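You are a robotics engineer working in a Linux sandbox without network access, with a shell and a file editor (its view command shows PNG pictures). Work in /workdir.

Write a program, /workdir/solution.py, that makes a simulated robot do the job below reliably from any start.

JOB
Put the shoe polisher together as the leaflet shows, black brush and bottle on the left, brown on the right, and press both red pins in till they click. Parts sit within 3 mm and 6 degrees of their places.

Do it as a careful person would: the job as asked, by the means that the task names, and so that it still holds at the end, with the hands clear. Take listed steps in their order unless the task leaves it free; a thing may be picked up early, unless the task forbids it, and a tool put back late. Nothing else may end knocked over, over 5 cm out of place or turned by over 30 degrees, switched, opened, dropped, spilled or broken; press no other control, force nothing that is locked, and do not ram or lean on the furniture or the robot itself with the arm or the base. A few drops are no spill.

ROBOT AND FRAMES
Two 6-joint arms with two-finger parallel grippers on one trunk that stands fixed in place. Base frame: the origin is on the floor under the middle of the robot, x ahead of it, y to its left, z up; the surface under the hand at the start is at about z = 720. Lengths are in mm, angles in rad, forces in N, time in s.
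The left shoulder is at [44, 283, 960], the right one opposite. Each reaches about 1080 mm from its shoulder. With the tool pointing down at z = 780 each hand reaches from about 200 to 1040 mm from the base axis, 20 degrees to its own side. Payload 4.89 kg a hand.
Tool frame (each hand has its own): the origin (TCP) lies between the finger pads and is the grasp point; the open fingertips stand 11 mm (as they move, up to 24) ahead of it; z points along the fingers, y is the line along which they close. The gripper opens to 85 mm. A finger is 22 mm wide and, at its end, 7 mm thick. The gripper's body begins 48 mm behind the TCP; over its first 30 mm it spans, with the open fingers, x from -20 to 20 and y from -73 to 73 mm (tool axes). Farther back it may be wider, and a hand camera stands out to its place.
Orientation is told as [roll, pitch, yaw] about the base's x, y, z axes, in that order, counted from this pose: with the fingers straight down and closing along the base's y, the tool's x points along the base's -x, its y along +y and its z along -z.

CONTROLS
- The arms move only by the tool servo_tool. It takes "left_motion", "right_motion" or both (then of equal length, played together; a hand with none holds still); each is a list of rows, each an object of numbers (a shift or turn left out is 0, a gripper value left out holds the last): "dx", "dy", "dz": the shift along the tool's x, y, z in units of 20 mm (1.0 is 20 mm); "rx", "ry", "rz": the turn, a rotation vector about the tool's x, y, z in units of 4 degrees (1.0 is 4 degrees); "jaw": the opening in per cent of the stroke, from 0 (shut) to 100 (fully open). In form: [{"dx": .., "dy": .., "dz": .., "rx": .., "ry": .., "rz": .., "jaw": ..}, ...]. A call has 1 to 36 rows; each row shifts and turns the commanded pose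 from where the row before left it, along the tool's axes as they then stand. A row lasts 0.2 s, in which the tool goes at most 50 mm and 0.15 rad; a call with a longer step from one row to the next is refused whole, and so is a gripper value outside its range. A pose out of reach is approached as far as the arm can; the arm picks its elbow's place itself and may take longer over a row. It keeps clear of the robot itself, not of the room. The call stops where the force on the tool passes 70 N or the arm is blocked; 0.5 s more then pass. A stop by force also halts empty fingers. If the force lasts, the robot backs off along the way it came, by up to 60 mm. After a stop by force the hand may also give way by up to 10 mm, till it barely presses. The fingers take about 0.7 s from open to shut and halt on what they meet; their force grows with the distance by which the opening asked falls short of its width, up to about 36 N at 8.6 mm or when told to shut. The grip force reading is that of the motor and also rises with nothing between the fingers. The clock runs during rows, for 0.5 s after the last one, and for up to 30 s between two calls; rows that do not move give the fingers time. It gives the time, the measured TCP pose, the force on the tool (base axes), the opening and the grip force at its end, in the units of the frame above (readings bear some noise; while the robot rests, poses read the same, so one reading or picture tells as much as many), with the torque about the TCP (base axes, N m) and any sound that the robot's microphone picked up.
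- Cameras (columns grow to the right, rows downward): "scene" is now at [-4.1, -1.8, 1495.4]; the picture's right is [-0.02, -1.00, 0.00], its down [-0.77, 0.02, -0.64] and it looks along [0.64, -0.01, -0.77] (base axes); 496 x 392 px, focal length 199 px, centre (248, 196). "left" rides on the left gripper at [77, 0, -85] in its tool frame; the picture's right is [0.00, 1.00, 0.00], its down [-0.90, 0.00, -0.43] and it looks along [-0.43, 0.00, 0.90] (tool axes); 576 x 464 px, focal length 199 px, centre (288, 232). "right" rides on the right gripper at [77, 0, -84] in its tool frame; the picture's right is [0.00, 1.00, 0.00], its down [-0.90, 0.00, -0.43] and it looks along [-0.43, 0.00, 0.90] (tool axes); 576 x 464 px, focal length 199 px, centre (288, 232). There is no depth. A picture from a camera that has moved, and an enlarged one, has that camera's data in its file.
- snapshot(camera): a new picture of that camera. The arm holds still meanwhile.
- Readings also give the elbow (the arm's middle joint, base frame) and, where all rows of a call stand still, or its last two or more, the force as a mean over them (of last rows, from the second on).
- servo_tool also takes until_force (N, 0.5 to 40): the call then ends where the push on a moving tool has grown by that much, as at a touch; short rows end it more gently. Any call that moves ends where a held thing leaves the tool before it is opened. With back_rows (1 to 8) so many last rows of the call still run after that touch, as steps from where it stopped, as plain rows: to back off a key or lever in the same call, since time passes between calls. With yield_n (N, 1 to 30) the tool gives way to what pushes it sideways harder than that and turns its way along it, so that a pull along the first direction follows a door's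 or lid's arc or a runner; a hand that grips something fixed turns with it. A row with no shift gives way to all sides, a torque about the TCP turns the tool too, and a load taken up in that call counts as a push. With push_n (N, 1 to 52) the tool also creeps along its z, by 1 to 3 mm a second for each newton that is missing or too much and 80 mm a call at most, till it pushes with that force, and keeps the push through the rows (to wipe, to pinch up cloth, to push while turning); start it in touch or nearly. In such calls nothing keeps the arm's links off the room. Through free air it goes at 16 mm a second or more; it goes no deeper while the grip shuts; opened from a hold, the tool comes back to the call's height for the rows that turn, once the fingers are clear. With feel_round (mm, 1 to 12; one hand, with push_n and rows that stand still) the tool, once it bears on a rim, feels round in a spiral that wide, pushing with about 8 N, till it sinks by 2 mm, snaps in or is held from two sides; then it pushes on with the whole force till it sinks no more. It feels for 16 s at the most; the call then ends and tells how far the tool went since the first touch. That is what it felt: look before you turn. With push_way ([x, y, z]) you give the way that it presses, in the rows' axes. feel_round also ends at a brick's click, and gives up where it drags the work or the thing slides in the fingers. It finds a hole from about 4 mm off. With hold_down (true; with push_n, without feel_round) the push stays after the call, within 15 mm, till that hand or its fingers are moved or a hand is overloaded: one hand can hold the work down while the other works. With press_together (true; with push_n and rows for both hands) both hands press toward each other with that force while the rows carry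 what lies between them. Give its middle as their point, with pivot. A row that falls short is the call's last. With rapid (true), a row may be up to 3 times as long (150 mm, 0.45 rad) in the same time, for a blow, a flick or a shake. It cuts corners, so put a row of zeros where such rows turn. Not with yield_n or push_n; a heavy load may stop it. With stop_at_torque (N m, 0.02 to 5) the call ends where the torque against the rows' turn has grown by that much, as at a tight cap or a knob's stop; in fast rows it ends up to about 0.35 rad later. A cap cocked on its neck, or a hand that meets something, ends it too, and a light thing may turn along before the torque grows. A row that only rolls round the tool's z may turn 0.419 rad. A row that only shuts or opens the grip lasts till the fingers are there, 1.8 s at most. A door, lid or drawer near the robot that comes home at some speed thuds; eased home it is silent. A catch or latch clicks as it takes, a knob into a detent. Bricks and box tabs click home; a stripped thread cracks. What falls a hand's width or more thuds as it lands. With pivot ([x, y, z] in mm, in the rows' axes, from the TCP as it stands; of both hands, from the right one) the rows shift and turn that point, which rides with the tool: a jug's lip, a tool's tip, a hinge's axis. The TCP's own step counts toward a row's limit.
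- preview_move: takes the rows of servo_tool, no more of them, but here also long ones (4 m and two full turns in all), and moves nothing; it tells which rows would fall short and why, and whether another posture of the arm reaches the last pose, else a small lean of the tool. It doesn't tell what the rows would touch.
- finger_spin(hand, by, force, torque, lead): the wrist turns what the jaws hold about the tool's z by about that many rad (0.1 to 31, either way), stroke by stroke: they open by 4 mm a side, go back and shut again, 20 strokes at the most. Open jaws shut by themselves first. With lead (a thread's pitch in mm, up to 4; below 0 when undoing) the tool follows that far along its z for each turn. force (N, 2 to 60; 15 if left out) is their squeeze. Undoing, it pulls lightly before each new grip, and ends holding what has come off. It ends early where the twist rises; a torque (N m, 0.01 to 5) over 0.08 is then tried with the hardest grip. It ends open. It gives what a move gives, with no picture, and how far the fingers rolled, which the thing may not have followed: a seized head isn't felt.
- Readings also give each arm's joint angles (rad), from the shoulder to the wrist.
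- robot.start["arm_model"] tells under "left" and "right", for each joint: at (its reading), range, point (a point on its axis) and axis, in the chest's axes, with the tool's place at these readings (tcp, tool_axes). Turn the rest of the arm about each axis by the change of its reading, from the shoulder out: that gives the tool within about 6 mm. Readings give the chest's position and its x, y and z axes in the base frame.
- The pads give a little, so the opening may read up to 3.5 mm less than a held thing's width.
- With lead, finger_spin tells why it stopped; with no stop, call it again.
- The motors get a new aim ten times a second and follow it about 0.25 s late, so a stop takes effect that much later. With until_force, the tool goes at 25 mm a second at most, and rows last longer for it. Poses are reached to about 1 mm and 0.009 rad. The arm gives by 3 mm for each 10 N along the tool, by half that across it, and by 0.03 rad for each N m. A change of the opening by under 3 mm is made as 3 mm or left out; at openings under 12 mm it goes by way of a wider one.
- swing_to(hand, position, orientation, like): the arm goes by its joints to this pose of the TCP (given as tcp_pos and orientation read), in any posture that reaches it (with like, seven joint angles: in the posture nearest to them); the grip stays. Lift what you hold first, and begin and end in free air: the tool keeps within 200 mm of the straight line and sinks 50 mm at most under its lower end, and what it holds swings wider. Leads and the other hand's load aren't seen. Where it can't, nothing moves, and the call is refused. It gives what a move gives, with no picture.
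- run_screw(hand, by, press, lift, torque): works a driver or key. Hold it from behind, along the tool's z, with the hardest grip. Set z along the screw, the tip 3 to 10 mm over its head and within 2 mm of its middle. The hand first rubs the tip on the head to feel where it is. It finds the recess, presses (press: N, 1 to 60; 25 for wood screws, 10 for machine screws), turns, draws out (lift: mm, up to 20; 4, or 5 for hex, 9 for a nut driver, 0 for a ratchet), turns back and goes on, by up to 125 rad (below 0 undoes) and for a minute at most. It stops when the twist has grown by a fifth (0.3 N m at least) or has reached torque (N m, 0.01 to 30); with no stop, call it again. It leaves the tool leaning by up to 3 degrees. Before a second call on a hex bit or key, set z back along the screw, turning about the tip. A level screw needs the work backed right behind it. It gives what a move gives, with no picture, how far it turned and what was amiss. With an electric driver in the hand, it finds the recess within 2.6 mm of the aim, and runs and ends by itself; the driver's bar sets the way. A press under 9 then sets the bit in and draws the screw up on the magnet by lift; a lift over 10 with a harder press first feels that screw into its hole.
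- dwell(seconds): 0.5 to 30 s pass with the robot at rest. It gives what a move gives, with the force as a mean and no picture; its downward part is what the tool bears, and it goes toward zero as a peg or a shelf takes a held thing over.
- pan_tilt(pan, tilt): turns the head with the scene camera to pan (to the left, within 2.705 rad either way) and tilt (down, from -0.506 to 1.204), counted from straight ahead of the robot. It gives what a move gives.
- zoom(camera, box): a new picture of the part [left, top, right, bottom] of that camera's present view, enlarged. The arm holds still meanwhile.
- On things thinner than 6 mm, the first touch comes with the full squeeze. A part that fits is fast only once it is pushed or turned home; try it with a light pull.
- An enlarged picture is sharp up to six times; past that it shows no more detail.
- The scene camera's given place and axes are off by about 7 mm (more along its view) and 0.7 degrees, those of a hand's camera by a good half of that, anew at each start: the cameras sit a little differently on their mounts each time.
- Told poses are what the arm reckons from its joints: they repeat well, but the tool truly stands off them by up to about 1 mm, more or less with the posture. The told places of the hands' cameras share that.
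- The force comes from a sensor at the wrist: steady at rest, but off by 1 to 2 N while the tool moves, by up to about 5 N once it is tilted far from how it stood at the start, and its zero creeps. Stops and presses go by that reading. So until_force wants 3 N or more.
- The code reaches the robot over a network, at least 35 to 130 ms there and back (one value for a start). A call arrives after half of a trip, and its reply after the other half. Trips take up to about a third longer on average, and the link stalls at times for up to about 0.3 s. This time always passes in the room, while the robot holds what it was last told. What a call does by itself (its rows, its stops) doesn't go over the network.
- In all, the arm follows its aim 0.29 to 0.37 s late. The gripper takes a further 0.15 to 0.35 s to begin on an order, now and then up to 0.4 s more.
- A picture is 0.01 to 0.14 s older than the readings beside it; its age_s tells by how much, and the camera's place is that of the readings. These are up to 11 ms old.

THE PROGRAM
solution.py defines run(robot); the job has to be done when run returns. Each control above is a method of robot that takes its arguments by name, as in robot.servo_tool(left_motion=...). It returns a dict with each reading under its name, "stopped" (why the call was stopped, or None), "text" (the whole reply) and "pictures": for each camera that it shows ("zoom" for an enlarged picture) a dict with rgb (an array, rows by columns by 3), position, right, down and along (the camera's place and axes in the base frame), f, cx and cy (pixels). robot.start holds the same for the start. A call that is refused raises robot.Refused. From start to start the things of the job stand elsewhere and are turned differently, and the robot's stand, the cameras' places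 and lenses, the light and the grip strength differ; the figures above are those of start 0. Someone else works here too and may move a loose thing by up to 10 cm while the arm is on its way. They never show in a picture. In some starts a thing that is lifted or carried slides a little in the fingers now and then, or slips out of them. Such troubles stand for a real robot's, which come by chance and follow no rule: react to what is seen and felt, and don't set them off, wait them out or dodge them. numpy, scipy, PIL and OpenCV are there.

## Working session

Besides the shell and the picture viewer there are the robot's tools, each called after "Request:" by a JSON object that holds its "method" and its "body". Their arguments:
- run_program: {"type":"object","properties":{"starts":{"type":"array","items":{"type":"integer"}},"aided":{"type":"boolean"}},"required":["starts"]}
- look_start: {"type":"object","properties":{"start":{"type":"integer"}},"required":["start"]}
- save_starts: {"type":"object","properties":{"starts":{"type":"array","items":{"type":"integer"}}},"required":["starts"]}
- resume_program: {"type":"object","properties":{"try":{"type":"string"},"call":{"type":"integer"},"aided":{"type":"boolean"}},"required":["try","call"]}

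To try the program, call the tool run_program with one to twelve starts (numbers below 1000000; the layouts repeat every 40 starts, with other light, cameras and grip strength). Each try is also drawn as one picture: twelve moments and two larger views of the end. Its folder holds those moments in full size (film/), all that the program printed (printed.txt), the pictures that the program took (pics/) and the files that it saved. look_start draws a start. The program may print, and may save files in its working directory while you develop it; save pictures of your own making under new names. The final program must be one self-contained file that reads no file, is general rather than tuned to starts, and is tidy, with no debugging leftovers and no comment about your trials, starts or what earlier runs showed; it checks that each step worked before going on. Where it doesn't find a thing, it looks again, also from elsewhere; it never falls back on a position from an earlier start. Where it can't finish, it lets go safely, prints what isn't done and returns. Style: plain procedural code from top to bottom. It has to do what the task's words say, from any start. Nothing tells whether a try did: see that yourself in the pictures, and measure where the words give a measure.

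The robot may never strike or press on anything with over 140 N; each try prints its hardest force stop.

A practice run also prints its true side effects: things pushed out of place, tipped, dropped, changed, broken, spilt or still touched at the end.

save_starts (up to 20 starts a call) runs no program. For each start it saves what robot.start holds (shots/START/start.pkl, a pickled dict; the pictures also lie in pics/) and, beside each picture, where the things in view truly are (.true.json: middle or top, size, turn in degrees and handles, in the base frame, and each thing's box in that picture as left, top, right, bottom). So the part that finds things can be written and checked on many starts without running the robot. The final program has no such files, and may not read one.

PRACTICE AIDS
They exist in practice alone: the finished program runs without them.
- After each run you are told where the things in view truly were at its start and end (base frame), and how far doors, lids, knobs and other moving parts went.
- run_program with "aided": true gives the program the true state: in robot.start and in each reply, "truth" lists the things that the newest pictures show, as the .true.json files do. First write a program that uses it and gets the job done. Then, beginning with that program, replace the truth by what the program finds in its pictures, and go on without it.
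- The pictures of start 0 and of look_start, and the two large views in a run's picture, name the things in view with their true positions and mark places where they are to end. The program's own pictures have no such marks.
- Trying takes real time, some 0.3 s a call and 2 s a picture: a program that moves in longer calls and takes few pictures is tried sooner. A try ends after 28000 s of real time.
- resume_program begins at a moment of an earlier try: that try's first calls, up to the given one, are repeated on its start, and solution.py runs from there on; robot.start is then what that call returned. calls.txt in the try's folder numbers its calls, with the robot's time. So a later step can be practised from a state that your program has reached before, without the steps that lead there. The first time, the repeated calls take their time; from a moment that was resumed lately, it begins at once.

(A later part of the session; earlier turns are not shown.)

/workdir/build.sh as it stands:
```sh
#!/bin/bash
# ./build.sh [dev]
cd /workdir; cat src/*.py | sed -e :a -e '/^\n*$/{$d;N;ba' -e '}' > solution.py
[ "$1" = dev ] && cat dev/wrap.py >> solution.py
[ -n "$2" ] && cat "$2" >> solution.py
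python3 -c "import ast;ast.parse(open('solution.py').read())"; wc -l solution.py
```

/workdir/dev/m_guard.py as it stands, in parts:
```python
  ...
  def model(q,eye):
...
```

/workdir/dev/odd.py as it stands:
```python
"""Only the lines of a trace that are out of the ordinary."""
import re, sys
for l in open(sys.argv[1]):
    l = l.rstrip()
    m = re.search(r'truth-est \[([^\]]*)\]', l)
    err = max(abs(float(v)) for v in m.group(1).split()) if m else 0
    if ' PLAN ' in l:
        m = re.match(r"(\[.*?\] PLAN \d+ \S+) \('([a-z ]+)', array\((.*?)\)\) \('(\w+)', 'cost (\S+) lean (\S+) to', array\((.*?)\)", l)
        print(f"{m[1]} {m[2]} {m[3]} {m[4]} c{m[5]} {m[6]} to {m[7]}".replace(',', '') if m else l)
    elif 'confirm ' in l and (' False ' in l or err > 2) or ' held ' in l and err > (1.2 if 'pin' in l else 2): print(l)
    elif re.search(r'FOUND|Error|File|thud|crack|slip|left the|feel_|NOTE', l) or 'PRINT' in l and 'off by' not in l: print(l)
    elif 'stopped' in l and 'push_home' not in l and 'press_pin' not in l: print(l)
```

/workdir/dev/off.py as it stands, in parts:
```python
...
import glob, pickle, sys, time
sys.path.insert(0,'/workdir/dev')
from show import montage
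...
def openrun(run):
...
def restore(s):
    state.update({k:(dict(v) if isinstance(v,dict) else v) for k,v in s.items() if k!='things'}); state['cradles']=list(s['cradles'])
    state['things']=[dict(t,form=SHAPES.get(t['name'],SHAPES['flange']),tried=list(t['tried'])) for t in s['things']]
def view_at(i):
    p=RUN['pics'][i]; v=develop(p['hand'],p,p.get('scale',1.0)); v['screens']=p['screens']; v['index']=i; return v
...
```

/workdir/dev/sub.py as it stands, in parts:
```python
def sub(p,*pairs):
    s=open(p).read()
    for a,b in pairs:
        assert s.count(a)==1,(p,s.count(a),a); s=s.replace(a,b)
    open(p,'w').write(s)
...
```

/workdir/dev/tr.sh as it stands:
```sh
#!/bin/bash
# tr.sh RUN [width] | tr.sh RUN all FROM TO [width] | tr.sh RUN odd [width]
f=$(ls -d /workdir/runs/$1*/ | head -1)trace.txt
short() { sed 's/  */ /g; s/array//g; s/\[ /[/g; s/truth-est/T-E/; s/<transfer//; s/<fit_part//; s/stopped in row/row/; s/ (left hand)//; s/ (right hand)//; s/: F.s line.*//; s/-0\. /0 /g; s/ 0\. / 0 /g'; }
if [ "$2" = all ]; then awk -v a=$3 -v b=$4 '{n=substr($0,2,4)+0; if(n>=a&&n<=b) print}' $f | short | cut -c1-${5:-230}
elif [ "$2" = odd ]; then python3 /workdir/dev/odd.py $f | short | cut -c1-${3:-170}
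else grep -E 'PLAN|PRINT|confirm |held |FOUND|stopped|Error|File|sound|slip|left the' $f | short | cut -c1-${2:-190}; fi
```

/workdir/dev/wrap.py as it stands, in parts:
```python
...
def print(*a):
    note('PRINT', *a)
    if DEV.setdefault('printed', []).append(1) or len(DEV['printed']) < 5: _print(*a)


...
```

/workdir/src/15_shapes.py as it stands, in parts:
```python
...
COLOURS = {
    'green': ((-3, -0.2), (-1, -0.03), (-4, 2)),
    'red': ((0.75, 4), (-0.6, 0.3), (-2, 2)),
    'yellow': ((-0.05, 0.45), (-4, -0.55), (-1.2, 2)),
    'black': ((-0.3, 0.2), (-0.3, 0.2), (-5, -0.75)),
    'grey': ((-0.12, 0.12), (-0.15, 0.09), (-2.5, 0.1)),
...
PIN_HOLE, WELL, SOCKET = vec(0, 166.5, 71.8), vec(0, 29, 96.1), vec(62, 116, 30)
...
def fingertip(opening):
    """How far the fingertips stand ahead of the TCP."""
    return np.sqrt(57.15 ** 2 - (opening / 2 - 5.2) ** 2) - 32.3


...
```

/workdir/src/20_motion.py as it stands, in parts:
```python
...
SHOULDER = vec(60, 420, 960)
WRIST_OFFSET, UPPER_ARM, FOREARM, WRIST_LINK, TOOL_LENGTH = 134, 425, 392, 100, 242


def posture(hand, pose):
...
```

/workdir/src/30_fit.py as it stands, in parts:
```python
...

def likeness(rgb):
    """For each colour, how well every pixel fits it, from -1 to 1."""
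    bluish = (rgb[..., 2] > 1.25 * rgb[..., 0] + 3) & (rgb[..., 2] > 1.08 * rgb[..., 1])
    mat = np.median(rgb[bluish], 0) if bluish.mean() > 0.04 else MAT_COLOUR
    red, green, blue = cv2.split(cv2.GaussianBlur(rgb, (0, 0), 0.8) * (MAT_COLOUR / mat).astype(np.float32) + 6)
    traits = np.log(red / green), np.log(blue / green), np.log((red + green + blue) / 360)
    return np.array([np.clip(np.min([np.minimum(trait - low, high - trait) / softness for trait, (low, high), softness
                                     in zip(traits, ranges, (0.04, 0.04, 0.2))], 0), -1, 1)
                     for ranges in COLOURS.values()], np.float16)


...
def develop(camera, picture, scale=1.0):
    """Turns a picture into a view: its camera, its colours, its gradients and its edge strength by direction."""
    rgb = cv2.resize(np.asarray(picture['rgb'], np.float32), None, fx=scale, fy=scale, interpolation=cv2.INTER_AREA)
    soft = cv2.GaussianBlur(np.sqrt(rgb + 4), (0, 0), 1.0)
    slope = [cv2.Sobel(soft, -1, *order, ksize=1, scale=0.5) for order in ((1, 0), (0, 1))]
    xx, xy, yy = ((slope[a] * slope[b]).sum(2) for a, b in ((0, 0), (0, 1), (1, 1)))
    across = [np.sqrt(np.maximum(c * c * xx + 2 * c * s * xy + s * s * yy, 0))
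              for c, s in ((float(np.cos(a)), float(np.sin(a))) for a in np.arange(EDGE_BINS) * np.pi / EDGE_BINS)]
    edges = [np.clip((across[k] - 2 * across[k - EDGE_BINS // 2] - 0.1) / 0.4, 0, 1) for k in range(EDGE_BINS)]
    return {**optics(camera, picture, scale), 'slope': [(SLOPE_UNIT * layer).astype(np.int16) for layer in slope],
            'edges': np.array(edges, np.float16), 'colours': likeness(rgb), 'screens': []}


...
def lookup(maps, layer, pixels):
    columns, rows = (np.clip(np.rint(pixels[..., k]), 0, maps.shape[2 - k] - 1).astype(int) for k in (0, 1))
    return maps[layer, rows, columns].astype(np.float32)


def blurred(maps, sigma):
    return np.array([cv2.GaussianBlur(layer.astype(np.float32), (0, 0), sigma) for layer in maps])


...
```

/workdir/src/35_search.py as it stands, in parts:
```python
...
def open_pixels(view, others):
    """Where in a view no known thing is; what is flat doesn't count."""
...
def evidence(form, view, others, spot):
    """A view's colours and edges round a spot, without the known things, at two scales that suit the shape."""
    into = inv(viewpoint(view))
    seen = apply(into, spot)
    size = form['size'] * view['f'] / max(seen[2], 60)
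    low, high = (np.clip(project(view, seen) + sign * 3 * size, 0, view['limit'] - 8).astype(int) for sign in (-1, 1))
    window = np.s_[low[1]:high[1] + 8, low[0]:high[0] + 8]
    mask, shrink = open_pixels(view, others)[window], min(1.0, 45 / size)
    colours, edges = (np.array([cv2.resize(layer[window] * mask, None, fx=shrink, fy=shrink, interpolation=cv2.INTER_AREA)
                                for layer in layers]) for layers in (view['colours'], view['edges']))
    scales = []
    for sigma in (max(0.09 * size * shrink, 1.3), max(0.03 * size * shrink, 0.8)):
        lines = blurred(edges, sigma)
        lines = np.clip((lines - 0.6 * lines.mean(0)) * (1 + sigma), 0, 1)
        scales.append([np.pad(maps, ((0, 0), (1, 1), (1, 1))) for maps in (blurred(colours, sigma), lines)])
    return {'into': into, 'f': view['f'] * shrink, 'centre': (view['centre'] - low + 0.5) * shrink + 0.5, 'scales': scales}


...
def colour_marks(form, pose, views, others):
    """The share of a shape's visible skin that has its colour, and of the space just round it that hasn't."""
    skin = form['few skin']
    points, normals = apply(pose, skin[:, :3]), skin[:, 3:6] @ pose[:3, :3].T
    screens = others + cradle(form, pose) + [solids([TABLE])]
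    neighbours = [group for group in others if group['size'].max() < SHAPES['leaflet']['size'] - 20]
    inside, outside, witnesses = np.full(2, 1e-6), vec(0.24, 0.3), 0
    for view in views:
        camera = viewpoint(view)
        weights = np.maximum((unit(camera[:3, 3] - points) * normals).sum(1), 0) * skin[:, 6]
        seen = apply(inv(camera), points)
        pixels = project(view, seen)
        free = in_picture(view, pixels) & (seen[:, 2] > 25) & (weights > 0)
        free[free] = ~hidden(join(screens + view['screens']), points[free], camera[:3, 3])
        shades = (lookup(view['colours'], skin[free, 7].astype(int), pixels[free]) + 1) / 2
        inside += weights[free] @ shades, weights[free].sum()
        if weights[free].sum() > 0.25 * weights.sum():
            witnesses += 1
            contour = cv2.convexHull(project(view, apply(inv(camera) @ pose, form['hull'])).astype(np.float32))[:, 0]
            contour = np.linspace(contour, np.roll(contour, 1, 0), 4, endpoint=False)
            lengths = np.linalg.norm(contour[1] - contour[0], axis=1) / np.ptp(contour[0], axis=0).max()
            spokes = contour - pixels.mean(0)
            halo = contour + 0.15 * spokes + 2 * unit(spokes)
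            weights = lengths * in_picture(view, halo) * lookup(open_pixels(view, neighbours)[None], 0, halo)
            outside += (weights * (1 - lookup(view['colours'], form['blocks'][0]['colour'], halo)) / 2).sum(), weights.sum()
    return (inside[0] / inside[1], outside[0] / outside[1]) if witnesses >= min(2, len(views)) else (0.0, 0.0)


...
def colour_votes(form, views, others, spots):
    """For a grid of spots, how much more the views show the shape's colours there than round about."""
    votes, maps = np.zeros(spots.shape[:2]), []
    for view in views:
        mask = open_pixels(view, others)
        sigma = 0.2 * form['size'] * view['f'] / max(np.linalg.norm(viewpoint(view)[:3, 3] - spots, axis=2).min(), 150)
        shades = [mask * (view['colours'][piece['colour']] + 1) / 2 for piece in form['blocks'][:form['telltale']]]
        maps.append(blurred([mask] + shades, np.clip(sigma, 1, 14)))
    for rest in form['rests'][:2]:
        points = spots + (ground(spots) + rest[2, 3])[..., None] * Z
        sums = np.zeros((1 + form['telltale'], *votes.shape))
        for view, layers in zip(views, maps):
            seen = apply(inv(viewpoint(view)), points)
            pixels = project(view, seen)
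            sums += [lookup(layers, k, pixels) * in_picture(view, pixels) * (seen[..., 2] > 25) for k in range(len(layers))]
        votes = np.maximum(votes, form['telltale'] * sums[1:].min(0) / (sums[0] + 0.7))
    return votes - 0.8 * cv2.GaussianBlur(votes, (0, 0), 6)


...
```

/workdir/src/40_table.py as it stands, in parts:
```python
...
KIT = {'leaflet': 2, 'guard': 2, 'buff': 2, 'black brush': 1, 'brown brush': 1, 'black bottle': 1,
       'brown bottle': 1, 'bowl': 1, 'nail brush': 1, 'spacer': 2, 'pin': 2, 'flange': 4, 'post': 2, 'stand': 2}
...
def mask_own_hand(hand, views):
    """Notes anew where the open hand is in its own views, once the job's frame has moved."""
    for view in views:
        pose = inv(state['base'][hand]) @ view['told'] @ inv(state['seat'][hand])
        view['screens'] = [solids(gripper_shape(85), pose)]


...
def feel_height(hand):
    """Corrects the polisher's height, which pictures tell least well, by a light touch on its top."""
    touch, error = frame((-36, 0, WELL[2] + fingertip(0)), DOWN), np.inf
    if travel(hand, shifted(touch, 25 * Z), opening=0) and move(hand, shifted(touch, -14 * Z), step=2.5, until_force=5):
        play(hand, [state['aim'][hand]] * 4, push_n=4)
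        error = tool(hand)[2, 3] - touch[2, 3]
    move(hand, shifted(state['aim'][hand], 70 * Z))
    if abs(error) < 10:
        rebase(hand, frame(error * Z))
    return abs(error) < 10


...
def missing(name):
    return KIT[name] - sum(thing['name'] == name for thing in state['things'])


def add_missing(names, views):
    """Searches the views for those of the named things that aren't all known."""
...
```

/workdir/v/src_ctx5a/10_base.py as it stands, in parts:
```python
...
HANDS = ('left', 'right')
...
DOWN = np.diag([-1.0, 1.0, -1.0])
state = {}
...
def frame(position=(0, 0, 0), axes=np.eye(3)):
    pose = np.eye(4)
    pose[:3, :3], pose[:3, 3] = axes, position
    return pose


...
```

Request:
{"method": "run_program", "body": {"starts": [16,47,45,42,43,50], "aided": true}}

```text
start 16: the program ran to its end; ended at 103 s after 58 calls; force stops 0; side effects: none; picture: runs/023_start16/film.png
truly, at the start (base frame, mm): metal flange middle [735.0, 317.0, 748.0], turned 90.0 degrees; black brush wheel middle [845.0, 365.0, 772.0], turned -1.0 degrees; yellow spacer middle [735.0, 420.0, 742.0], turned 180.0 degrees; felt buff middle [845.0, 432.0, 771.0], turned -1.0 degrees; metal flange middle [735.0, 372.0, 748.0], turned -90.0 degrees; green splash guard middle [776.0, 308.0, 741.0], turned -148.0 degrees; black cream bottle middle [599.0, 350.0, 766.0], turned -2.0 degrees; metal flange middle [735.0, -260.0, 747.0], turned 0.0 degrees; brown brush wheel middle [845.0, -305.0, 772.0], turned 0.0 degrees; yellow spacer middle [735.0, -360.0, 742.0], turned 180.0 degrees; felt buff middle [845.0, -372.0, 771.0], turned -1.0 degrees; metal flange middle [735.0, -310.0, 747.0], turned 0.0 degrees; green splash guard middle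 [869.0, -213.0, 789.0], turned -90.0 degrees; brown cream bottle middle [635.0, -237.0, 766.0], turned 178.0 degrees; red locking pin middle [693.0, 368.0, 736.0], turned -62.0 degrees; red locking pin middle [688.0, -324.0, 736.0], turned 45.0 degrees
truly, at the end (base frame, mm): metal flange middle [735.0, 317.0, 748.0], turned 90.0 degrees; black brush wheel middle [845.0, 365.0, 772.0], turned -1.0 degrees; yellow spacer middle [735.0, 420.0, 742.0], turned 180.0 degrees; felt buff middle [845.0, 432.0, 771.0], turned -1.0 degrees; metal flange middle [735.0, 372.0, 748.0], turned -90.0 degrees; green splash guard middle [776.0, 308.0, 741.0], turned -148.0 degrees; black cream bottle middle [599.0, 350.0, 766.0], turned -2.0 degrees; metal flange middle [735.0, -260.0, 747.0], turned 0.0 degrees; brown brush wheel middle [845.0, -305.0, 772.0], turned 0.0 degrees; yellow spacer middle [735.0, -360.0, 742.0], turned 180.0 degrees; felt buff middle [845.0, -372.0, 771.0], turned -1.0 degrees; metal flange middle [735.0, -310.0, 747.0], turned 0.0 degrees; green splash guard middle [869.0, -213.0, 789.0], turned -90.0 degrees; brown cream bottle middle [635.0, -237.0, 766.0], turned 178.0 degrees; red locking pin middle [693.0, 368.0, 736.0], turned -62.0 degrees; red locking pin middle [688.0, -324.0, 736.0], turned 45.0 degrees

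start 47: the program ran to its end; ended at 101 s after 58 calls; force stops 0; side effects: none; picture: runs/023_start47/film.png
truly, at the start (base frame, mm): metal flange middle [735.0, 170.0, 747.0], turned 0.0 degrees; black brush wheel middle [845.0, 215.0, 772.0], turned 0.0 degrees; yellow spacer middle [735.0, 270.0, 742.0], turned 180.0 degrees; felt buff middle [845.0, 282.0, 771.0], turned 1.0 degrees; metal flange middle [735.0, 220.0, 747.0], turned 0.0 degrees; green splash guard middle [904.0, -41.0, 732.0], turned -130.0 degrees; black cream bottle middle [566.0, 149.0, 766.0], turned 123.0 degrees; metal flange middle [735.0, -410.0, 747.0], turned 0.0 degrees; brown brush wheel middle [845.0, -455.0, 772.0], turned -5.0 degrees; yellow spacer middle [735.0, -510.0, 742.0], turned 180.0 degrees; felt buff middle [845.0, -522.0, 771.0], turned 1.0 degrees; metal flange middle [735.0, -460.0, 747.0], turned 0.0 degrees; green splash guard middle [847.0, -370.0, 744.0], turned 29.0 degrees; brown cream bottle middle [628.0, -332.0, 766.0], turned 34.0 degrees; red locking pin middle [601.0, 270.0, 736.0], turned 40.0 degrees; red locking pin middle [619.0, -506.0, 736.0], turned 54.0 degrees
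truly, at the end (base frame, mm): metal flange middle [735.0, 170.0, 747.0], turned 0.0 degrees; black brush wheel middle [845.0, 215.0, 772.0], turned 0.0 degrees; yellow spacer middle [735.0, 270.0, 742.0], turned 180.0 degrees; felt buff middle [845.0, 282.0, 771.0], turned 1.0 degrees; metal flange middle [735.0, 220.0, 747.0], turned 0.0 degrees; green splash guard middle [904.0, -41.0, 732.0], turned -130.0 degrees; black cream bottle middle [566.0, 149.0, 766.0], turned 123.0 degrees; metal flange middle [735.0, -410.0, 747.0], turned 0.0 degrees; brown brush wheel middle [845.0, -455.0, 772.0], turned -5.0 degrees; yellow spacer middle [735.0, -510.0, 742.0], turned 180.0 degrees; felt buff middle [845.0, -522.0, 771.0], turned 1.0 degrees; metal flange middle [735.0, -460.0, 747.0], turned 0.0 degrees; green splash guard middle [847.0, -370.0, 744.0], turned 29.0 degrees; brown cream bottle middle [628.0, -332.0, 766.0], turned 34.0 degrees; red locking pin middle [601.0, 270.0, 736.0], turned 40.0 degrees; red locking pin middle [619.0, -506.0, 736.0], turned 54.0 degrees

start 45: the program ran to its end; ended at 104 s after 57 calls; force stops 0; side effects: none; picture: runs/023_start45/film.png
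truly, at the start (base frame, mm): metal flange middle [735.0, 370.0, 747.0], turned 0.0 degrees; black brush wheel middle [845.0, 415.0, 772.0], turned 0.0 degrees; yellow spacer middle [735.0, 470.0, 742.0], turned 180.0 degrees; felt buff middle [845.0, 482.0, 771.0], turned 1.0 degrees; metal flange middle [735.0, 420.0, 747.0], turned 0.0 degrees; green splash guard middle [860.0, 210.0, 752.0], turned -117.0 degrees; black cream bottle middle [630.0, 287.0, 766.0], turned 13.0 degrees; metal flange middle [735.0, -210.0, 747.0], turned 0.0 degrees; brown brush wheel middle [845.0, -255.0, 772.0], turned 0.0 degrees; yellow spacer middle [735.0, -310.0, 742.0], turned 180.0 degrees; felt buff middle [845.0, -322.0, 771.0], turned 1.0 degrees; metal flange middle [735.0, -260.0, 747.0], turned 0.0 degrees; green splash guard middle [869.0, -163.0, 789.0], turned -90.0 degrees; brown cream bottle middle [725.0, -171.0, 766.0], turned 101.0 degrees; red locking pin middle [588.0, 425.0, 736.0], turned 34.0 degrees; red locking pin middle [616.0, -225.0, 736.0], turned 13.0 degrees
truly, at the end (base frame, mm): metal flange middle [735.0, 370.0, 747.0], turned 0.0 degrees; black brush wheel middle [845.0, 415.0, 772.0], turned 0.0 degrees; yellow spacer middle [735.0, 470.0, 742.0], turned 180.0 degrees; felt buff middle [845.0, 482.0, 771.0], turned 1.0 degrees; metal flange middle [735.0, 420.0, 747.0], turned 0.0 degrees; green splash guard middle [860.0, 210.0, 752.0], turned -117.0 degrees; black cream bottle middle [630.0, 287.0, 766.0], turned 13.0 degrees; metal flange middle [735.0, -210.0, 747.0], turned 0.0 degrees; brown brush wheel middle [845.0, -255.0, 772.0], turned 0.0 degrees; yellow spacer middle [735.0, -310.0, 742.0], turned 180.0 degrees;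 felt buff middle [845.0, -322.0, 771.0], turned 1.0 degrees; metal flange middle [735.0, -260.0, 747.0], turned 0.0 degrees; green splash guard middle [869.0, -163.0, 789.0], turned -90.0 degrees; brown cream bottle middle [725.0, -171.0, 766.0], turned 101.0 degrees; red locking pin middle [588.0, 425.0, 736.0], turned 34.0 degrees; red locking pin middle [616.0, -225.0, 736.0], turned 13.0 degrees

start 42: the program ran to its end; ended at 103 s after 57 calls; force stops 0; side effects: none; picture: runs/023_start42/film.png
truly, at the start (base frame, mm): metal flange middle [685.0, 220.0, 747.0], turned 0.0 degrees; black brush wheel middle [795.0, 265.0, 772.0], turned 0.0 degrees; yellow spacer middle [685.0, 320.0, 742.0], turned 180.0 degrees; felt buff middle [795.0, 332.0, 771.0], turned 0.0 degrees; metal flange middle [685.0, 270.0, 747.0], turned 0.0 degrees; green splash guard middle [819.0, 173.0, 789.0], turned -90.0 degrees; black cream bottle middle [529.0, 171.0, 766.0], turned 147.0 degrees; metal flange middle [685.0, -360.0, 747.0], turned 0.0 degrees; brown brush wheel middle [795.0, -405.0, 772.0], turned 0.0 degrees; yellow spacer middle [685.0, -460.0, 742.0], turned 180.0 degrees; felt buff middle [795.0, -472.0, 771.0], turned 0.0 degrees; metal flange middle [685.0, -410.0, 747.0], turned 0.0 degrees; green splash guard middle [819.0, -313.0, 789.0], turned -90.0 degrees; brown cream bottle middle [645.0, -299.0, 766.0], turned -48.0 degrees; red locking pin middle [597.0, 330.0, 736.0], turned -81.0 degrees; red locking pin middle [604.0, -384.0, 736.0], turned 151.0 degrees
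truly, at the end (base frame, mm): metal flange middle [685.0, 220.0, 747.0], turned 0.0 degrees; black brush wheel middle [795.0, 265.0, 772.0], turned 0.0 degrees; yellow spacer middle [685.0, 320.0, 742.0], turned 180.0 degrees; felt buff middle [795.0, 332.0, 771.0], turned 0.0 degrees; metal flange middle [685.0, 270.0, 747.0], turned 0.0 degrees; green splash guard middle [819.0, 173.0, 789.0], turned -90.0 degrees; black cream bottle middle [529.0, 171.0, 766.0], turned 147.0 degrees; metal flange middle [685.0, -360.0, 747.0], turned 0.0 degrees; brown brush wheel middle [795.0, -405.0, 772.0], turned 0.0 degrees; yellow spacer middle [685.0, -460.0, 742.0], turned 180.0 degrees; felt buff middle [795.0, -472.0, 771.0], turned 0.0 degrees; metal flange middle [685.0, -410.0, 747.0], turned 0.0 degrees; green splash guard middle [819.0, -313.0, 789.0], turned -90.0 degrees; brown cream bottle middle [645.0, -299.0, 766.0], turned -48.0 degrees; red locking pin middle [597.0, 330.0, 736.0], turned -81.0 degrees; red locking pin middle [604.0, -384.0, 736.0], turned 151.0 degrees

start 43: the program ran to its end; ended at 98 s after 57 calls; force stops 0; side effects: none; picture: runs/023_start43/film.png
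truly, at the start (base frame, mm): metal flange middle [635.0, 320.0, 747.0], turned 0.0 degrees; black brush wheel middle [745.0, 365.0, 772.0], turned 0.0 degrees; yellow spacer middle [635.0, 420.0, 742.0], turned 180.0 degrees; felt buff middle [745.0, 432.0, 771.0], turned 3.0 degrees; metal flange middle [635.0, 370.0, 747.0], turned 0.0 degrees; green splash guard middle [831.0, 45.0, 734.0], turned -5.0 degrees; black cream bottle middle [506.0, 216.0, 766.0], turned 44.0 degrees; metal flange middle [635.0, -260.0, 747.0], turned 0.0 degrees; brown brush wheel middle [745.0, -305.0, 772.0], turned 0.0 degrees; yellow spacer middle [635.0, -360.0, 742.0], turned 180.0 degrees; felt buff middle [745.0, -372.0, 771.0], turned 3.0 degrees; metal flange middle [635.0, -310.0, 747.0], turned 0.0 degrees; green splash guard middle [689.0, -205.0, 736.0], turned -105.0 degrees; brown cream bottle middle [558.0, -266.0, 766.0], turned -129.0 degrees; red locking pin middle [445.0, 304.0, 738.0], turned -162.0 degrees; red locking pin middle [573.0, -393.0, 736.0], turned 158.0 degrees
truly, at the end (base frame, mm): metal flange middle [635.0, 320.0, 747.0], turned 0.0 degrees; black brush wheel middle [745.0, 365.0, 772.0], turned 0.0 degrees; yellow spacer middle [635.0, 420.0, 742.0], turned 180.0 degrees; felt buff middle [745.0, 432.0, 771.0], turned 3.0 degrees; metal flange middle [635.0, 370.0, 747.0], turned 0.0 degrees; green splash guard middle [831.0, 45.0, 734.0], turned -5.0 degrees; black cream bottle middle [506.0, 216.0, 766.0], turned 44.0 degrees; metal flange middle [635.0, -260.0, 747.0], turned 0.0 degrees; brown brush wheel middle [745.0, -305.0, 772.0], turned 0.0 degrees; yellow spacer middle [635.0, -360.0, 742.0], turned 180.0 degrees; felt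 buff middle [745.0, -372.0, 771.0], turned 3.0 degrees; metal flange middle [635.0, -310.0, 747.0], turned 0.0 degrees; green splash guard middle [689.0, -205.0, 736.0], turned -105.0 degrees; brown cream bottle middle [558.0, -266.0, 766.0], turned -129.0 degrees; red locking pin middle [445.0, 304.0, 738.0], turned -162.0 degrees; red locking pin middle [573.0, -393.0, 736.0], turned 158.0 degrees

start 50: the program ran to its end; ended at 101 s after 58 calls; force stops 0; side effects: none; picture: runs/023_start50/film.png
truly, at the start (base frame, mm): metal flange middle [685.0, 370.0, 747.0], turned 0.0 degrees; black brush wheel middle [795.0, 415.0, 772.0], turned 1.0 degrees; yellow spacer middle [685.0, 470.0, 742.0], turned 180.0 degrees; felt buff middle [795.0, 482.0, 771.0], turned 1.0 degrees; metal flange middle [685.0, 420.0, 747.0], turned 0.0 degrees; green splash guard middle [841.0, 351.0, 731.0], turned 110.0 degrees; black cream bottle middle [649.0, 328.0, 766.0], turned 168.0 degrees; metal flange middle [685.0, -210.0, 747.0], turned 0.0 degrees; brown brush wheel middle [795.0, -255.0, 772.0], turned -6.0 degrees; yellow spacer middle [685.0, -310.0, 742.0], turned 180.0 degrees; felt buff middle [795.0, -322.0, 771.0], turned 1.0 degrees; metal flange middle [685.0, -260.0, 747.0], turned 0.0 degrees; green splash guard middle [762.0, -174.0, 736.0], turned 0.0 degrees; brown cream bottle middle [663.0, -163.0, 766.0], turned -8.0 degrees; red locking pin middle [550.0, 447.0, 736.0], turned -10.0 degrees; red locking pin middle [574.0, -289.0, 736.0], turned -1.0 degrees
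truly, at the end (base frame, mm): metal flange middle [685.0, 370.0, 747.0], turned 0.0 degrees; black brush wheel middle [795.0, 415.0, 772.0], turned 1.0 degrees; yellow spacer middle [685.0, 470.0, 742.0], turned 180.0 degrees; felt buff middle [795.0, 482.0, 771.0], turned 1.0 degrees; metal flange middle [685.0, 420.0, 747.0], turned 0.0 degrees; green splash guard middle [841.0, 351.0, 731.0], turned 110.0 degrees; black cream bottle middle [649.0, 328.0, 766.0], turned 168.0 degrees; metal flange middle [685.0, -210.0, 747.0], turned 0.0 degrees; brown brush wheel middle [795.0, -255.0, 772.0], turned -6.0 degrees; yellow spacer middle [685.0, -310.0, 742.0], turned 180.0 degrees; felt buff middle [795.0, -322.0, 771.0], turned 1.0 degrees; metal flange middle [685.0, -260.0, 747.0], turned 0.0 degrees; green splash guard middle [762.0, -174.0, 736.0], turned 0.0 degrees; brown cream bottle middle [663.0, -163.0, 766.0], turned -8.0 degrees; red locking pin middle [550.0, 447.0, 736.0], turned -10.0 degrees; red locking pin middle [574.0, -289.0, 736.0], turned -1.0 degrees
```

```bash
cd /workdir && for s in 16 47 45 42 43 50; do echo == $s; grep -E 'calib [lr]|memory|FOUND' runs/023_start$s/trace.txt | cut -c1-150; grep feel_height runs/023_start$s/trace.txt | grep -E 'push|until' | cut -c1-200; done; dev/tr.sh 023_start16 all 57 58 140
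```

```text
== 16
[  24   36.7] NOTE calib left True [748.9  30.  733.9] [ 2.2  6.1 -0.3]
[  28   49.3] NOTE calib left True [749.8  30.4 729. ] [2.2 4.1 3.7]
[  49   84.1] NOTE calib right True [751.   29.6 727.4] [-2.8  0.1  4.9]
[  53   96.7] NOTE calib right True [750.9  29.7 727.8] [-2.9  0.3  4.6]
[  58  102.3] FOUND 46.2s missing {'flange': 2, 'stand': 1}
[  58  102.3] NOTE memory 445 MB cpu 50
[  26   46.7]   l feel_height<calibration_tour<survey 16 rows  until=5 p [-35.5  -0.1 115.8] miss [ 0.5 -0.1  9.1] F [0.5, -0.4, 0.8] gap 0.0 stopped in row 16 (left hand): F's line, as far along as t
[  27   48.2]   l feel_height<calibration_tour<survey 4 rows  push_=4 p [-35.6  -0.1 115.8] miss [ 0.4 -0.1  0. ] F [-0.8, 0.3, 4.6] gap 0.0 
[  51   93.9]   r feel_height<calibration_tour<survey 16 rows  until=5 p [-36.3   0.2 121.2] miss [-0.3  0.2 14.5] F [0.6, -0.6, 1.7] gap 0.0 stopped in row 13 (right hand): F's line, as far along as 
[  52   95.5]   r feel_height<calibration_tour<survey 4 rows  push_=4 p [-36.3   0.2 121.1] miss [-0.3  0.2 -0.1] F [0.7, -0.3, 3.4] gap 0.0 
== 47
[  24   36.9] NOTE calib left True [ 749.3 -121.   730.5] [ 1.8 -1.1  2.1]
[  28   49.1] NOTE calib left True [ 749.6 -120.8  728.8] [ 1.6 -1.8  3.6]
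[  48   82.5] NOTE calib right True [ 748.6 -119.1  729.3] [-0.7 -0.5  3.4]
[  52   94.6] NOTE calib right True [ 748.9 -119.2  728.1] [-0.6 -1.1  4.5]
[  58  100.8] FOUND 42.7s missing {'post': 1, 'stand': 1}
[  58  100.8] NOTE memory 440 MB cpu 47
[  26   46.5]   l feel_height<calibration_tour<survey 16 rows  until=5 p [-36.5   0.3 119.1] miss [-0.5  0.3 12.4] F [0.4, 0.1, 1.7] gap 0.0 stopped in row 14 (left hand): F's line, as far along as th
[  27   48.0]   l feel_height<calibration_tour<survey 4 rows  push_=4 p [-36.5   0.3 119. ] miss [-0.4  0.3 -0.1] F [-0.7, 0.3, 4.9] gap 0.0 
[  50   92.0]   r feel_height<calibration_tour<survey 16 rows  until=5 p [-35.9   0.6 119.4] miss [ 0.1  0.6 12.7] F [-0.6, 0.1, 1.7] gap 0.0 stopped in row 14 (right hand): F's line, as far along as 
[  51   93.5]   r feel_height<calibration_tour<survey 4 rows  push_=4 p [-35.9   0.6 119.4] miss [ 0.1  0.5 -0. ] F [-1.0, 0.0, 3.2] gap 0.0 
== 45
[  24   37.7] NOTE calib left True [750.4  81.3 729.7] [0.2 2.  8.2]
[  28   50.3] NOTE calib left True [750.8  81.5 727.7] [-0.   0.9 10. ]
[  48   84.3] NOTE calib right True [751.3  81.1 731.5] [-3.5  3.  -5.8]
[  52   97.0] NOTE calib right True [751.9  80.6 728.1] [-3.   1.3 -2.7]
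[  57  103.3] FOUND 40.0s missing {'post': 1, 'stand': 1}
[  57  103.3] NOTE memory 430 MB cpu 45
[  26   47.5]   l feel_height<calibration_tour<survey 16 rows  until=5 p [-36.1  -0.2 118.7] miss [-0.1 -0.2 12. ] F [-0.3, 0.2, 1.4] gap 0.0 stopped in row 14 (left hand): F's line, as far along as t
[  27   49.1]   l feel_height<calibration_tour<survey 4 rows  push_=4 p [-36.1  -0.2 118.7] miss [-0.1 -0.2  0. ] F [-0.7, 0.4, 4.5] gap 0.0 
[  50   94.2]   r feel_height<calibration_tour<survey 16 rows  until=5 p [-36.2   0.  117.2] miss [-0.2  0.  10.5] F [-0.1, 0.4, 1.0] gap 0.0 stopped in row 15 (right hand): F's line, as far along as 
[  51   95.8]   r feel_height<calibration_tour<survey 4 rows  push_=4 p [-36.2  -0.1 117.2] miss [-0.2 -0.1  0. ] F [-0.5, -0.4, 3.9] gap 0.0 
== 42
[  24   37.8] NOTE calib left True [699.2 -70.9 730. ] [-1.  -1.1  4.8]
[  28   50.3] NOTE calib left True [699.6 -70.6 727.5] [-1.3 -2.3  7. ]
[  48   84.6] NOTE calib right True [699.8 -70.1 729. ] [-1.1  0.4  0.6]
[  52   97.0] NOTE calib right True [700.  -70.3 727.8] [-1.  -0.2  1.6]
[  57  102.2] FOUND 33.8s missing {'stand': 2}
[  57  102.2] NOTE memory 443 MB cpu 38
[  26   47.6]   l feel_height<calibration_tour<survey 16 rows  until=5 p [-36.6  -0.2 118.2] miss [-0.6 -0.2 11.5] F [-0.1, 0.3, 0.8] gap 0.0 stopped in row 14 (left hand): F's line, as far along as t
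[  27   49.1]   l feel_height<calibration_tour<survey 4 rows  push_=4 p [-36.6  -0.2 118.1] miss [-0.6 -0.2 -0.1] F [-0.8, 0.9, 4.1] gap 0.0 
[  50   94.2]   r feel_height<calibration_tour<survey 16 rows  until=5 p [-36.2   0.  119.5] miss [-0.2  0.  12.8] F [0.8, 0.1, 1.8] gap 0.0 stopped in row 13 (right hand): F's line, as far along as t
[  51   95.8]   r feel_height<calibration_tour<survey 4 rows  push_=4 p [-36.2  -0.1 119.5] miss [-0.2 -0.1 -0. ] F [0.3, 0.0, 4.0] gap 0.0 
== 43
[  24   35.5] NOTE calib left True [649.4  29.9 728.5] [0.2 2.8 0.1]
[  28   47.3] NOTE calib left True [649.5  30.  728.1] [0.1 2.5 0.5]
[  48   79.7] NOTE calib right True [648.2  29.9 729.4] [ 3.   0.3 -1.5]
[  52   91.7] NOTE calib right True [648.4  29.7 728.2] [ 3.2 -0.4 -0.3]
[  57   97.2] FOUND 44.0s missing {}
[  57   97.2] NOTE memory 453 MB cpu 48
[  26   44.8]   l feel_height<calibration_tour<survey 16 rows  until=5 p [-36.5   0.2 120.3] miss [-0.5  0.2 13.6] F [0.5, 0.4, 0.1] gap 0.0 stopped in row 13 (left hand): F's line, as far along as th
[  27   46.2]   l feel_height<calibration_tour<survey 4 rows  push_=4 p [-36.6   0.2 120.2] miss [-0.6  0.2 -0.1] F [-0.4, 0.8, 3.7] gap 0.0 
[  50   89.1]   r feel_height<calibration_tour<survey 16 rows  until=5 p [-36.8   0.1 119.5] miss [-0.8  0.1 12.8] F [0.4, 0.2, 0.3] gap 0.0 stopped in row 13 (right hand): F's line, as far along as t
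[  51   90.6]   r feel_height<calibration_tour<survey 4 rows  push_=4 p [-36.8   0.1 119.4] miss [-0.8  0.1 -0.1] F [-0.4, -0.3, 4.0] gap 0.0 
== 50
[  24   36.1] NOTE calib left True [700.7  79.6 730.6] [  0.2  -0.9 -10. ]
[  28   48.5] NOTE calib left True [701.1  79.9 728.3] [-0.1 -2.1 -8. ]
[  48   81.5] NOTE calib right True [699.9  78.6 730.1] [-6.   2.   0.3]
[  52   93.8] NOTE calib right True [700.4  78.3 728.1] [-5.7  0.9  2.1]
[  58  100.9] FOUND 43.3s missing {'stand': 2}
[  58  100.9] NOTE memory 445 MB cpu 48
[  26   45.8]   l feel_height<calibration_tour<survey 16 rows  until=5 p [-37.    0.1 118.4] miss [-1.   0.1 11.7] F [0.2, 0.0, 0.6] gap 0.0 stopped in row 14 (left hand): F's line, as far along as th
[  27   47.3]   l feel_height<calibration_tour<survey 4 rows  push_=4 p [-37.    0.1 118.4] miss [-0.8  0.1 -0. ] F [-1.1, 0.6, 4.3] gap 0.0 
[  50   91.1]   r feel_height<calibration_tour<survey 16 rows  until=5 p [-36.7   0.3 118.7] miss [-0.7  0.3 11.9] F [0.2, -0.1, 0.9] gap 0.0 stopped in row 14 (right hand): F's line, as far along as 
[  51   92.6]   r feel_height<calibration_tour<survey 4 rows  push_=4 p [-36.7   0.3 118.7] miss [-0.7  0.3  0. ] F [-0.9, -0.9, 4.2] gap 0.0 
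[57 102.3] look 27 scene head_views<survey<MAIN
[58 102.3] look 28 scene survey<MAIN<_run_code
[58 102.3] FOUND 46.2s missing {'flange': 2, 'stand': 1}
[58 102.3] leaflet [280.7 172.2 125.9] [-86. 1. 50.] 
[58 102.3] leaflet [347.1 -344.9 123.1] [-83. -1. 55.] 
[58 102.3] guard [26.3 278.6 11.6] [-46. 74. 49.] (T-E [-0.3 -0.6 0.4] tilt 61)
[58 102.3] guard [120. -243.3 61.2] [-4. 1. 100.] (T-E [-1. 0.3 -1.2] tilt 2)
[58 102.3] buff [94.8 -402.2 41.9] [0 -100. 0.] (T-E [0.2 0.2 0.1] tilt 90)
[58 102.3] buff [94.6 401.7 42.4] [0 100. 1.] (T-E [0.4 0.3 -0.4] tilt 90)
[58 102.3] black brush [94.2 335. 45.1] [1. 100. 1.] (T-E [0.8 0 -2.1] tilt 90)
[58 102.3] brown brush [94.6 -335.3 43.6] [2. 100. 1.] (T-E [0.4 0.3 -0.6] tilt 90)
[58 102.3] black bottle [-150.4 319.8 37.8] [0. -2. 100.] (T-E [-0.6 0.2 -0.8] tilt 0)
[58 102.3] brown bottle [-115. -267.1 37.7] [0 0 100.] (T-E [0 0.1 -0.7] tilt 0)
[58 102.3] bowl [69.7 -574.8 17.7] [0 -1. 100.] 
[58 102.3] nail brush [-85.8 -577.9 11.3] [4. 2. 100.] 
[58 102.3] spacer [-14.9 -390.4 12. ] [2. 100. -2.] (T-E [-0.1 0.4 1. ] tilt 90)
[58 102.3] spacer [-15. 389.4 11.4] [3. 100. -1.] (T-E [0. 0.6 1.6] tilt 90)
[58 102.3] pin [-65.5 333.5 7.6] [-90. -43. -6.] (T-E [-0.5 0.2 -1.3] tilt 90)
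[58 102.3] pin [-68.6 -347.1 6.9] [-73. 69. -1.] (T-E [-0.7 0 0. ] tilt 90)
[58 102.3] flange [-15.3 -340.4 18.6] [0. -100. 1.] (T-E [0.3 0.4 -0.6] tilt 90)
[58 102.3] flange [-15.2 -290.3 18.4] [0. -100. 0.] (T-E [0.2 0.3 -0.4] tilt 90)
[58 102.3] post [-95.3 339.4 11.5] [0. 0 100.] 
[58 102.3] post [-95. -340.1 10.9] [0. 0 100.] 
[58 102.3] stand [144.8 242.8 8.3] [4. 1. 100.] 
[58 102.3] NOTE memory 445 MB cpu 50
```

```bash
cd /workdir && export OMP_NUM_THREADS=1 && cat > v/e.py <<'E'
import sys; sys.path.insert(0,'/workdir/dev')
from sub import *
sub('src/40_table.py',
("touch, error = frame((-36, 0, WELL[2] + fingertip(0)), DOWN), np.inf","touch, error = frame((-36, 0, WELL[2] + fingertip(0) - PAD_GIVE), DOWN), np.inf"))
sub('src/20_motion.py',("100, 242\n","100, 242\nPAD_GIVE = 1.0\n"))
sub('src/30_fit.py',
("""def likeness(rgb):""","""def per_cent(maps):
    return np.array([np.rint(100 * layer).astype(np.int8) for layer in maps])


def likeness(rgb):"""),
("""    return np.array([np.clip(np.min([np.minimum(trait - low, high - trait) / softness for trait, (low, high), softness
                                     in zip(traits, ranges, (0.04, 0.04, 0.2))], 0), -1, 1)
                     for ranges in COLOURS.values()], np.float16)
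""","""    return [np.clip(np.min([np.minimum(trait - low, high - trait) / softness for trait, (low, high), softness
                            in zip(traits, ranges, (0.04, 0.04, 0.2))], 0), -1, 1) for ranges in COLOURS.values()]
"""),
("'edges': np.array(edges, np.float16), 'colours': likeness(rgb)","'edges': per_cent(edges), 'colours': per_cent(likeness(rgb))"))
sub('src/35_search.py',
("mask, shrink = open_pixels(view, others)[window], min","mask, shrink = open_pixels(view, others)[window] / 100, min"),
("pixels[free]) + 1) / 2","pixels[free]) + 100) / 200"),
("""            outside += (weights * (1 - lookup(view['colours'], form['blocks'][0]['colour'], halo)) / 2).sum(), weights.sum()
""","""            unlike = (100 - lookup(view['colours'], form['blocks'][0]['colour'], halo)) / 200
            outside += (weights * unlike).sum(), weights.sum()
"""),
("shades = [mask * (view['colours'][piece['colour']] + 1) / 2 for piece in form['blocks'][:form['telltale']]]",
 "shades = [(mask * view['colours'][piece['colour']] / 100 + mask) / 2\n                  for piece in form['blocks'][:form['telltale']]]"),
("maps.append(blurred([mask] + shades, np.clip(sigma, 1, 14)))","maps.append(blurred([mask] + shades, np.clip(sigma, 1, 14)).astype(np.float16))"))
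E
python3 v/e.py && cat > v/t.py <<'E'
exec(open('/workdir/dev/off.py').read())
import resource
def mem(): return resource.getrusage(0).ru_maxrss//1024
openrun('023_start47'); P=RUN['pics']; print(mem())
restore(RUN['end']); state['things']=state['things'][:1]; state['cradles']=[]
V=[]
for h in HANDS:
    W=[view_at(i) for i in [i for i,p in enumerate(P) if p['hand']==h][::2]]; mask_own_hand(h,W); V+=W
V+=[view_at(i) for i in range(len(P)-4,len(P))]
for v in V: del v['rgb']
print(len(V),mem())
for n in KIT:
    t=time.process_time(); add_missing([n],V); print(n,missing(n),mem(),round(time.process_time()-t,1))
E
timeout 500 python3 v/t.py
```

```text
95
16 273
leaflet 0 273 1.3
guard 0 339 6.2
buff 0 342 1.5
black brush 0 372 5.6
brown brush 0 372 2.0
black bottle 0 372 0.9
brown bottle 0 372 0.9
bowl 0 372 1.1
nail brush 0 372 0.5
spacer 0 372 1.4
pin 0 372 1.2
flange 0 372 8.1
post 1 372 5.8
stand 1 372 5.5
```

```bash
cd /workdir && ./build.sh dev && cp -r src v/src_ctx6a
```

```text
2223 solution.py
```

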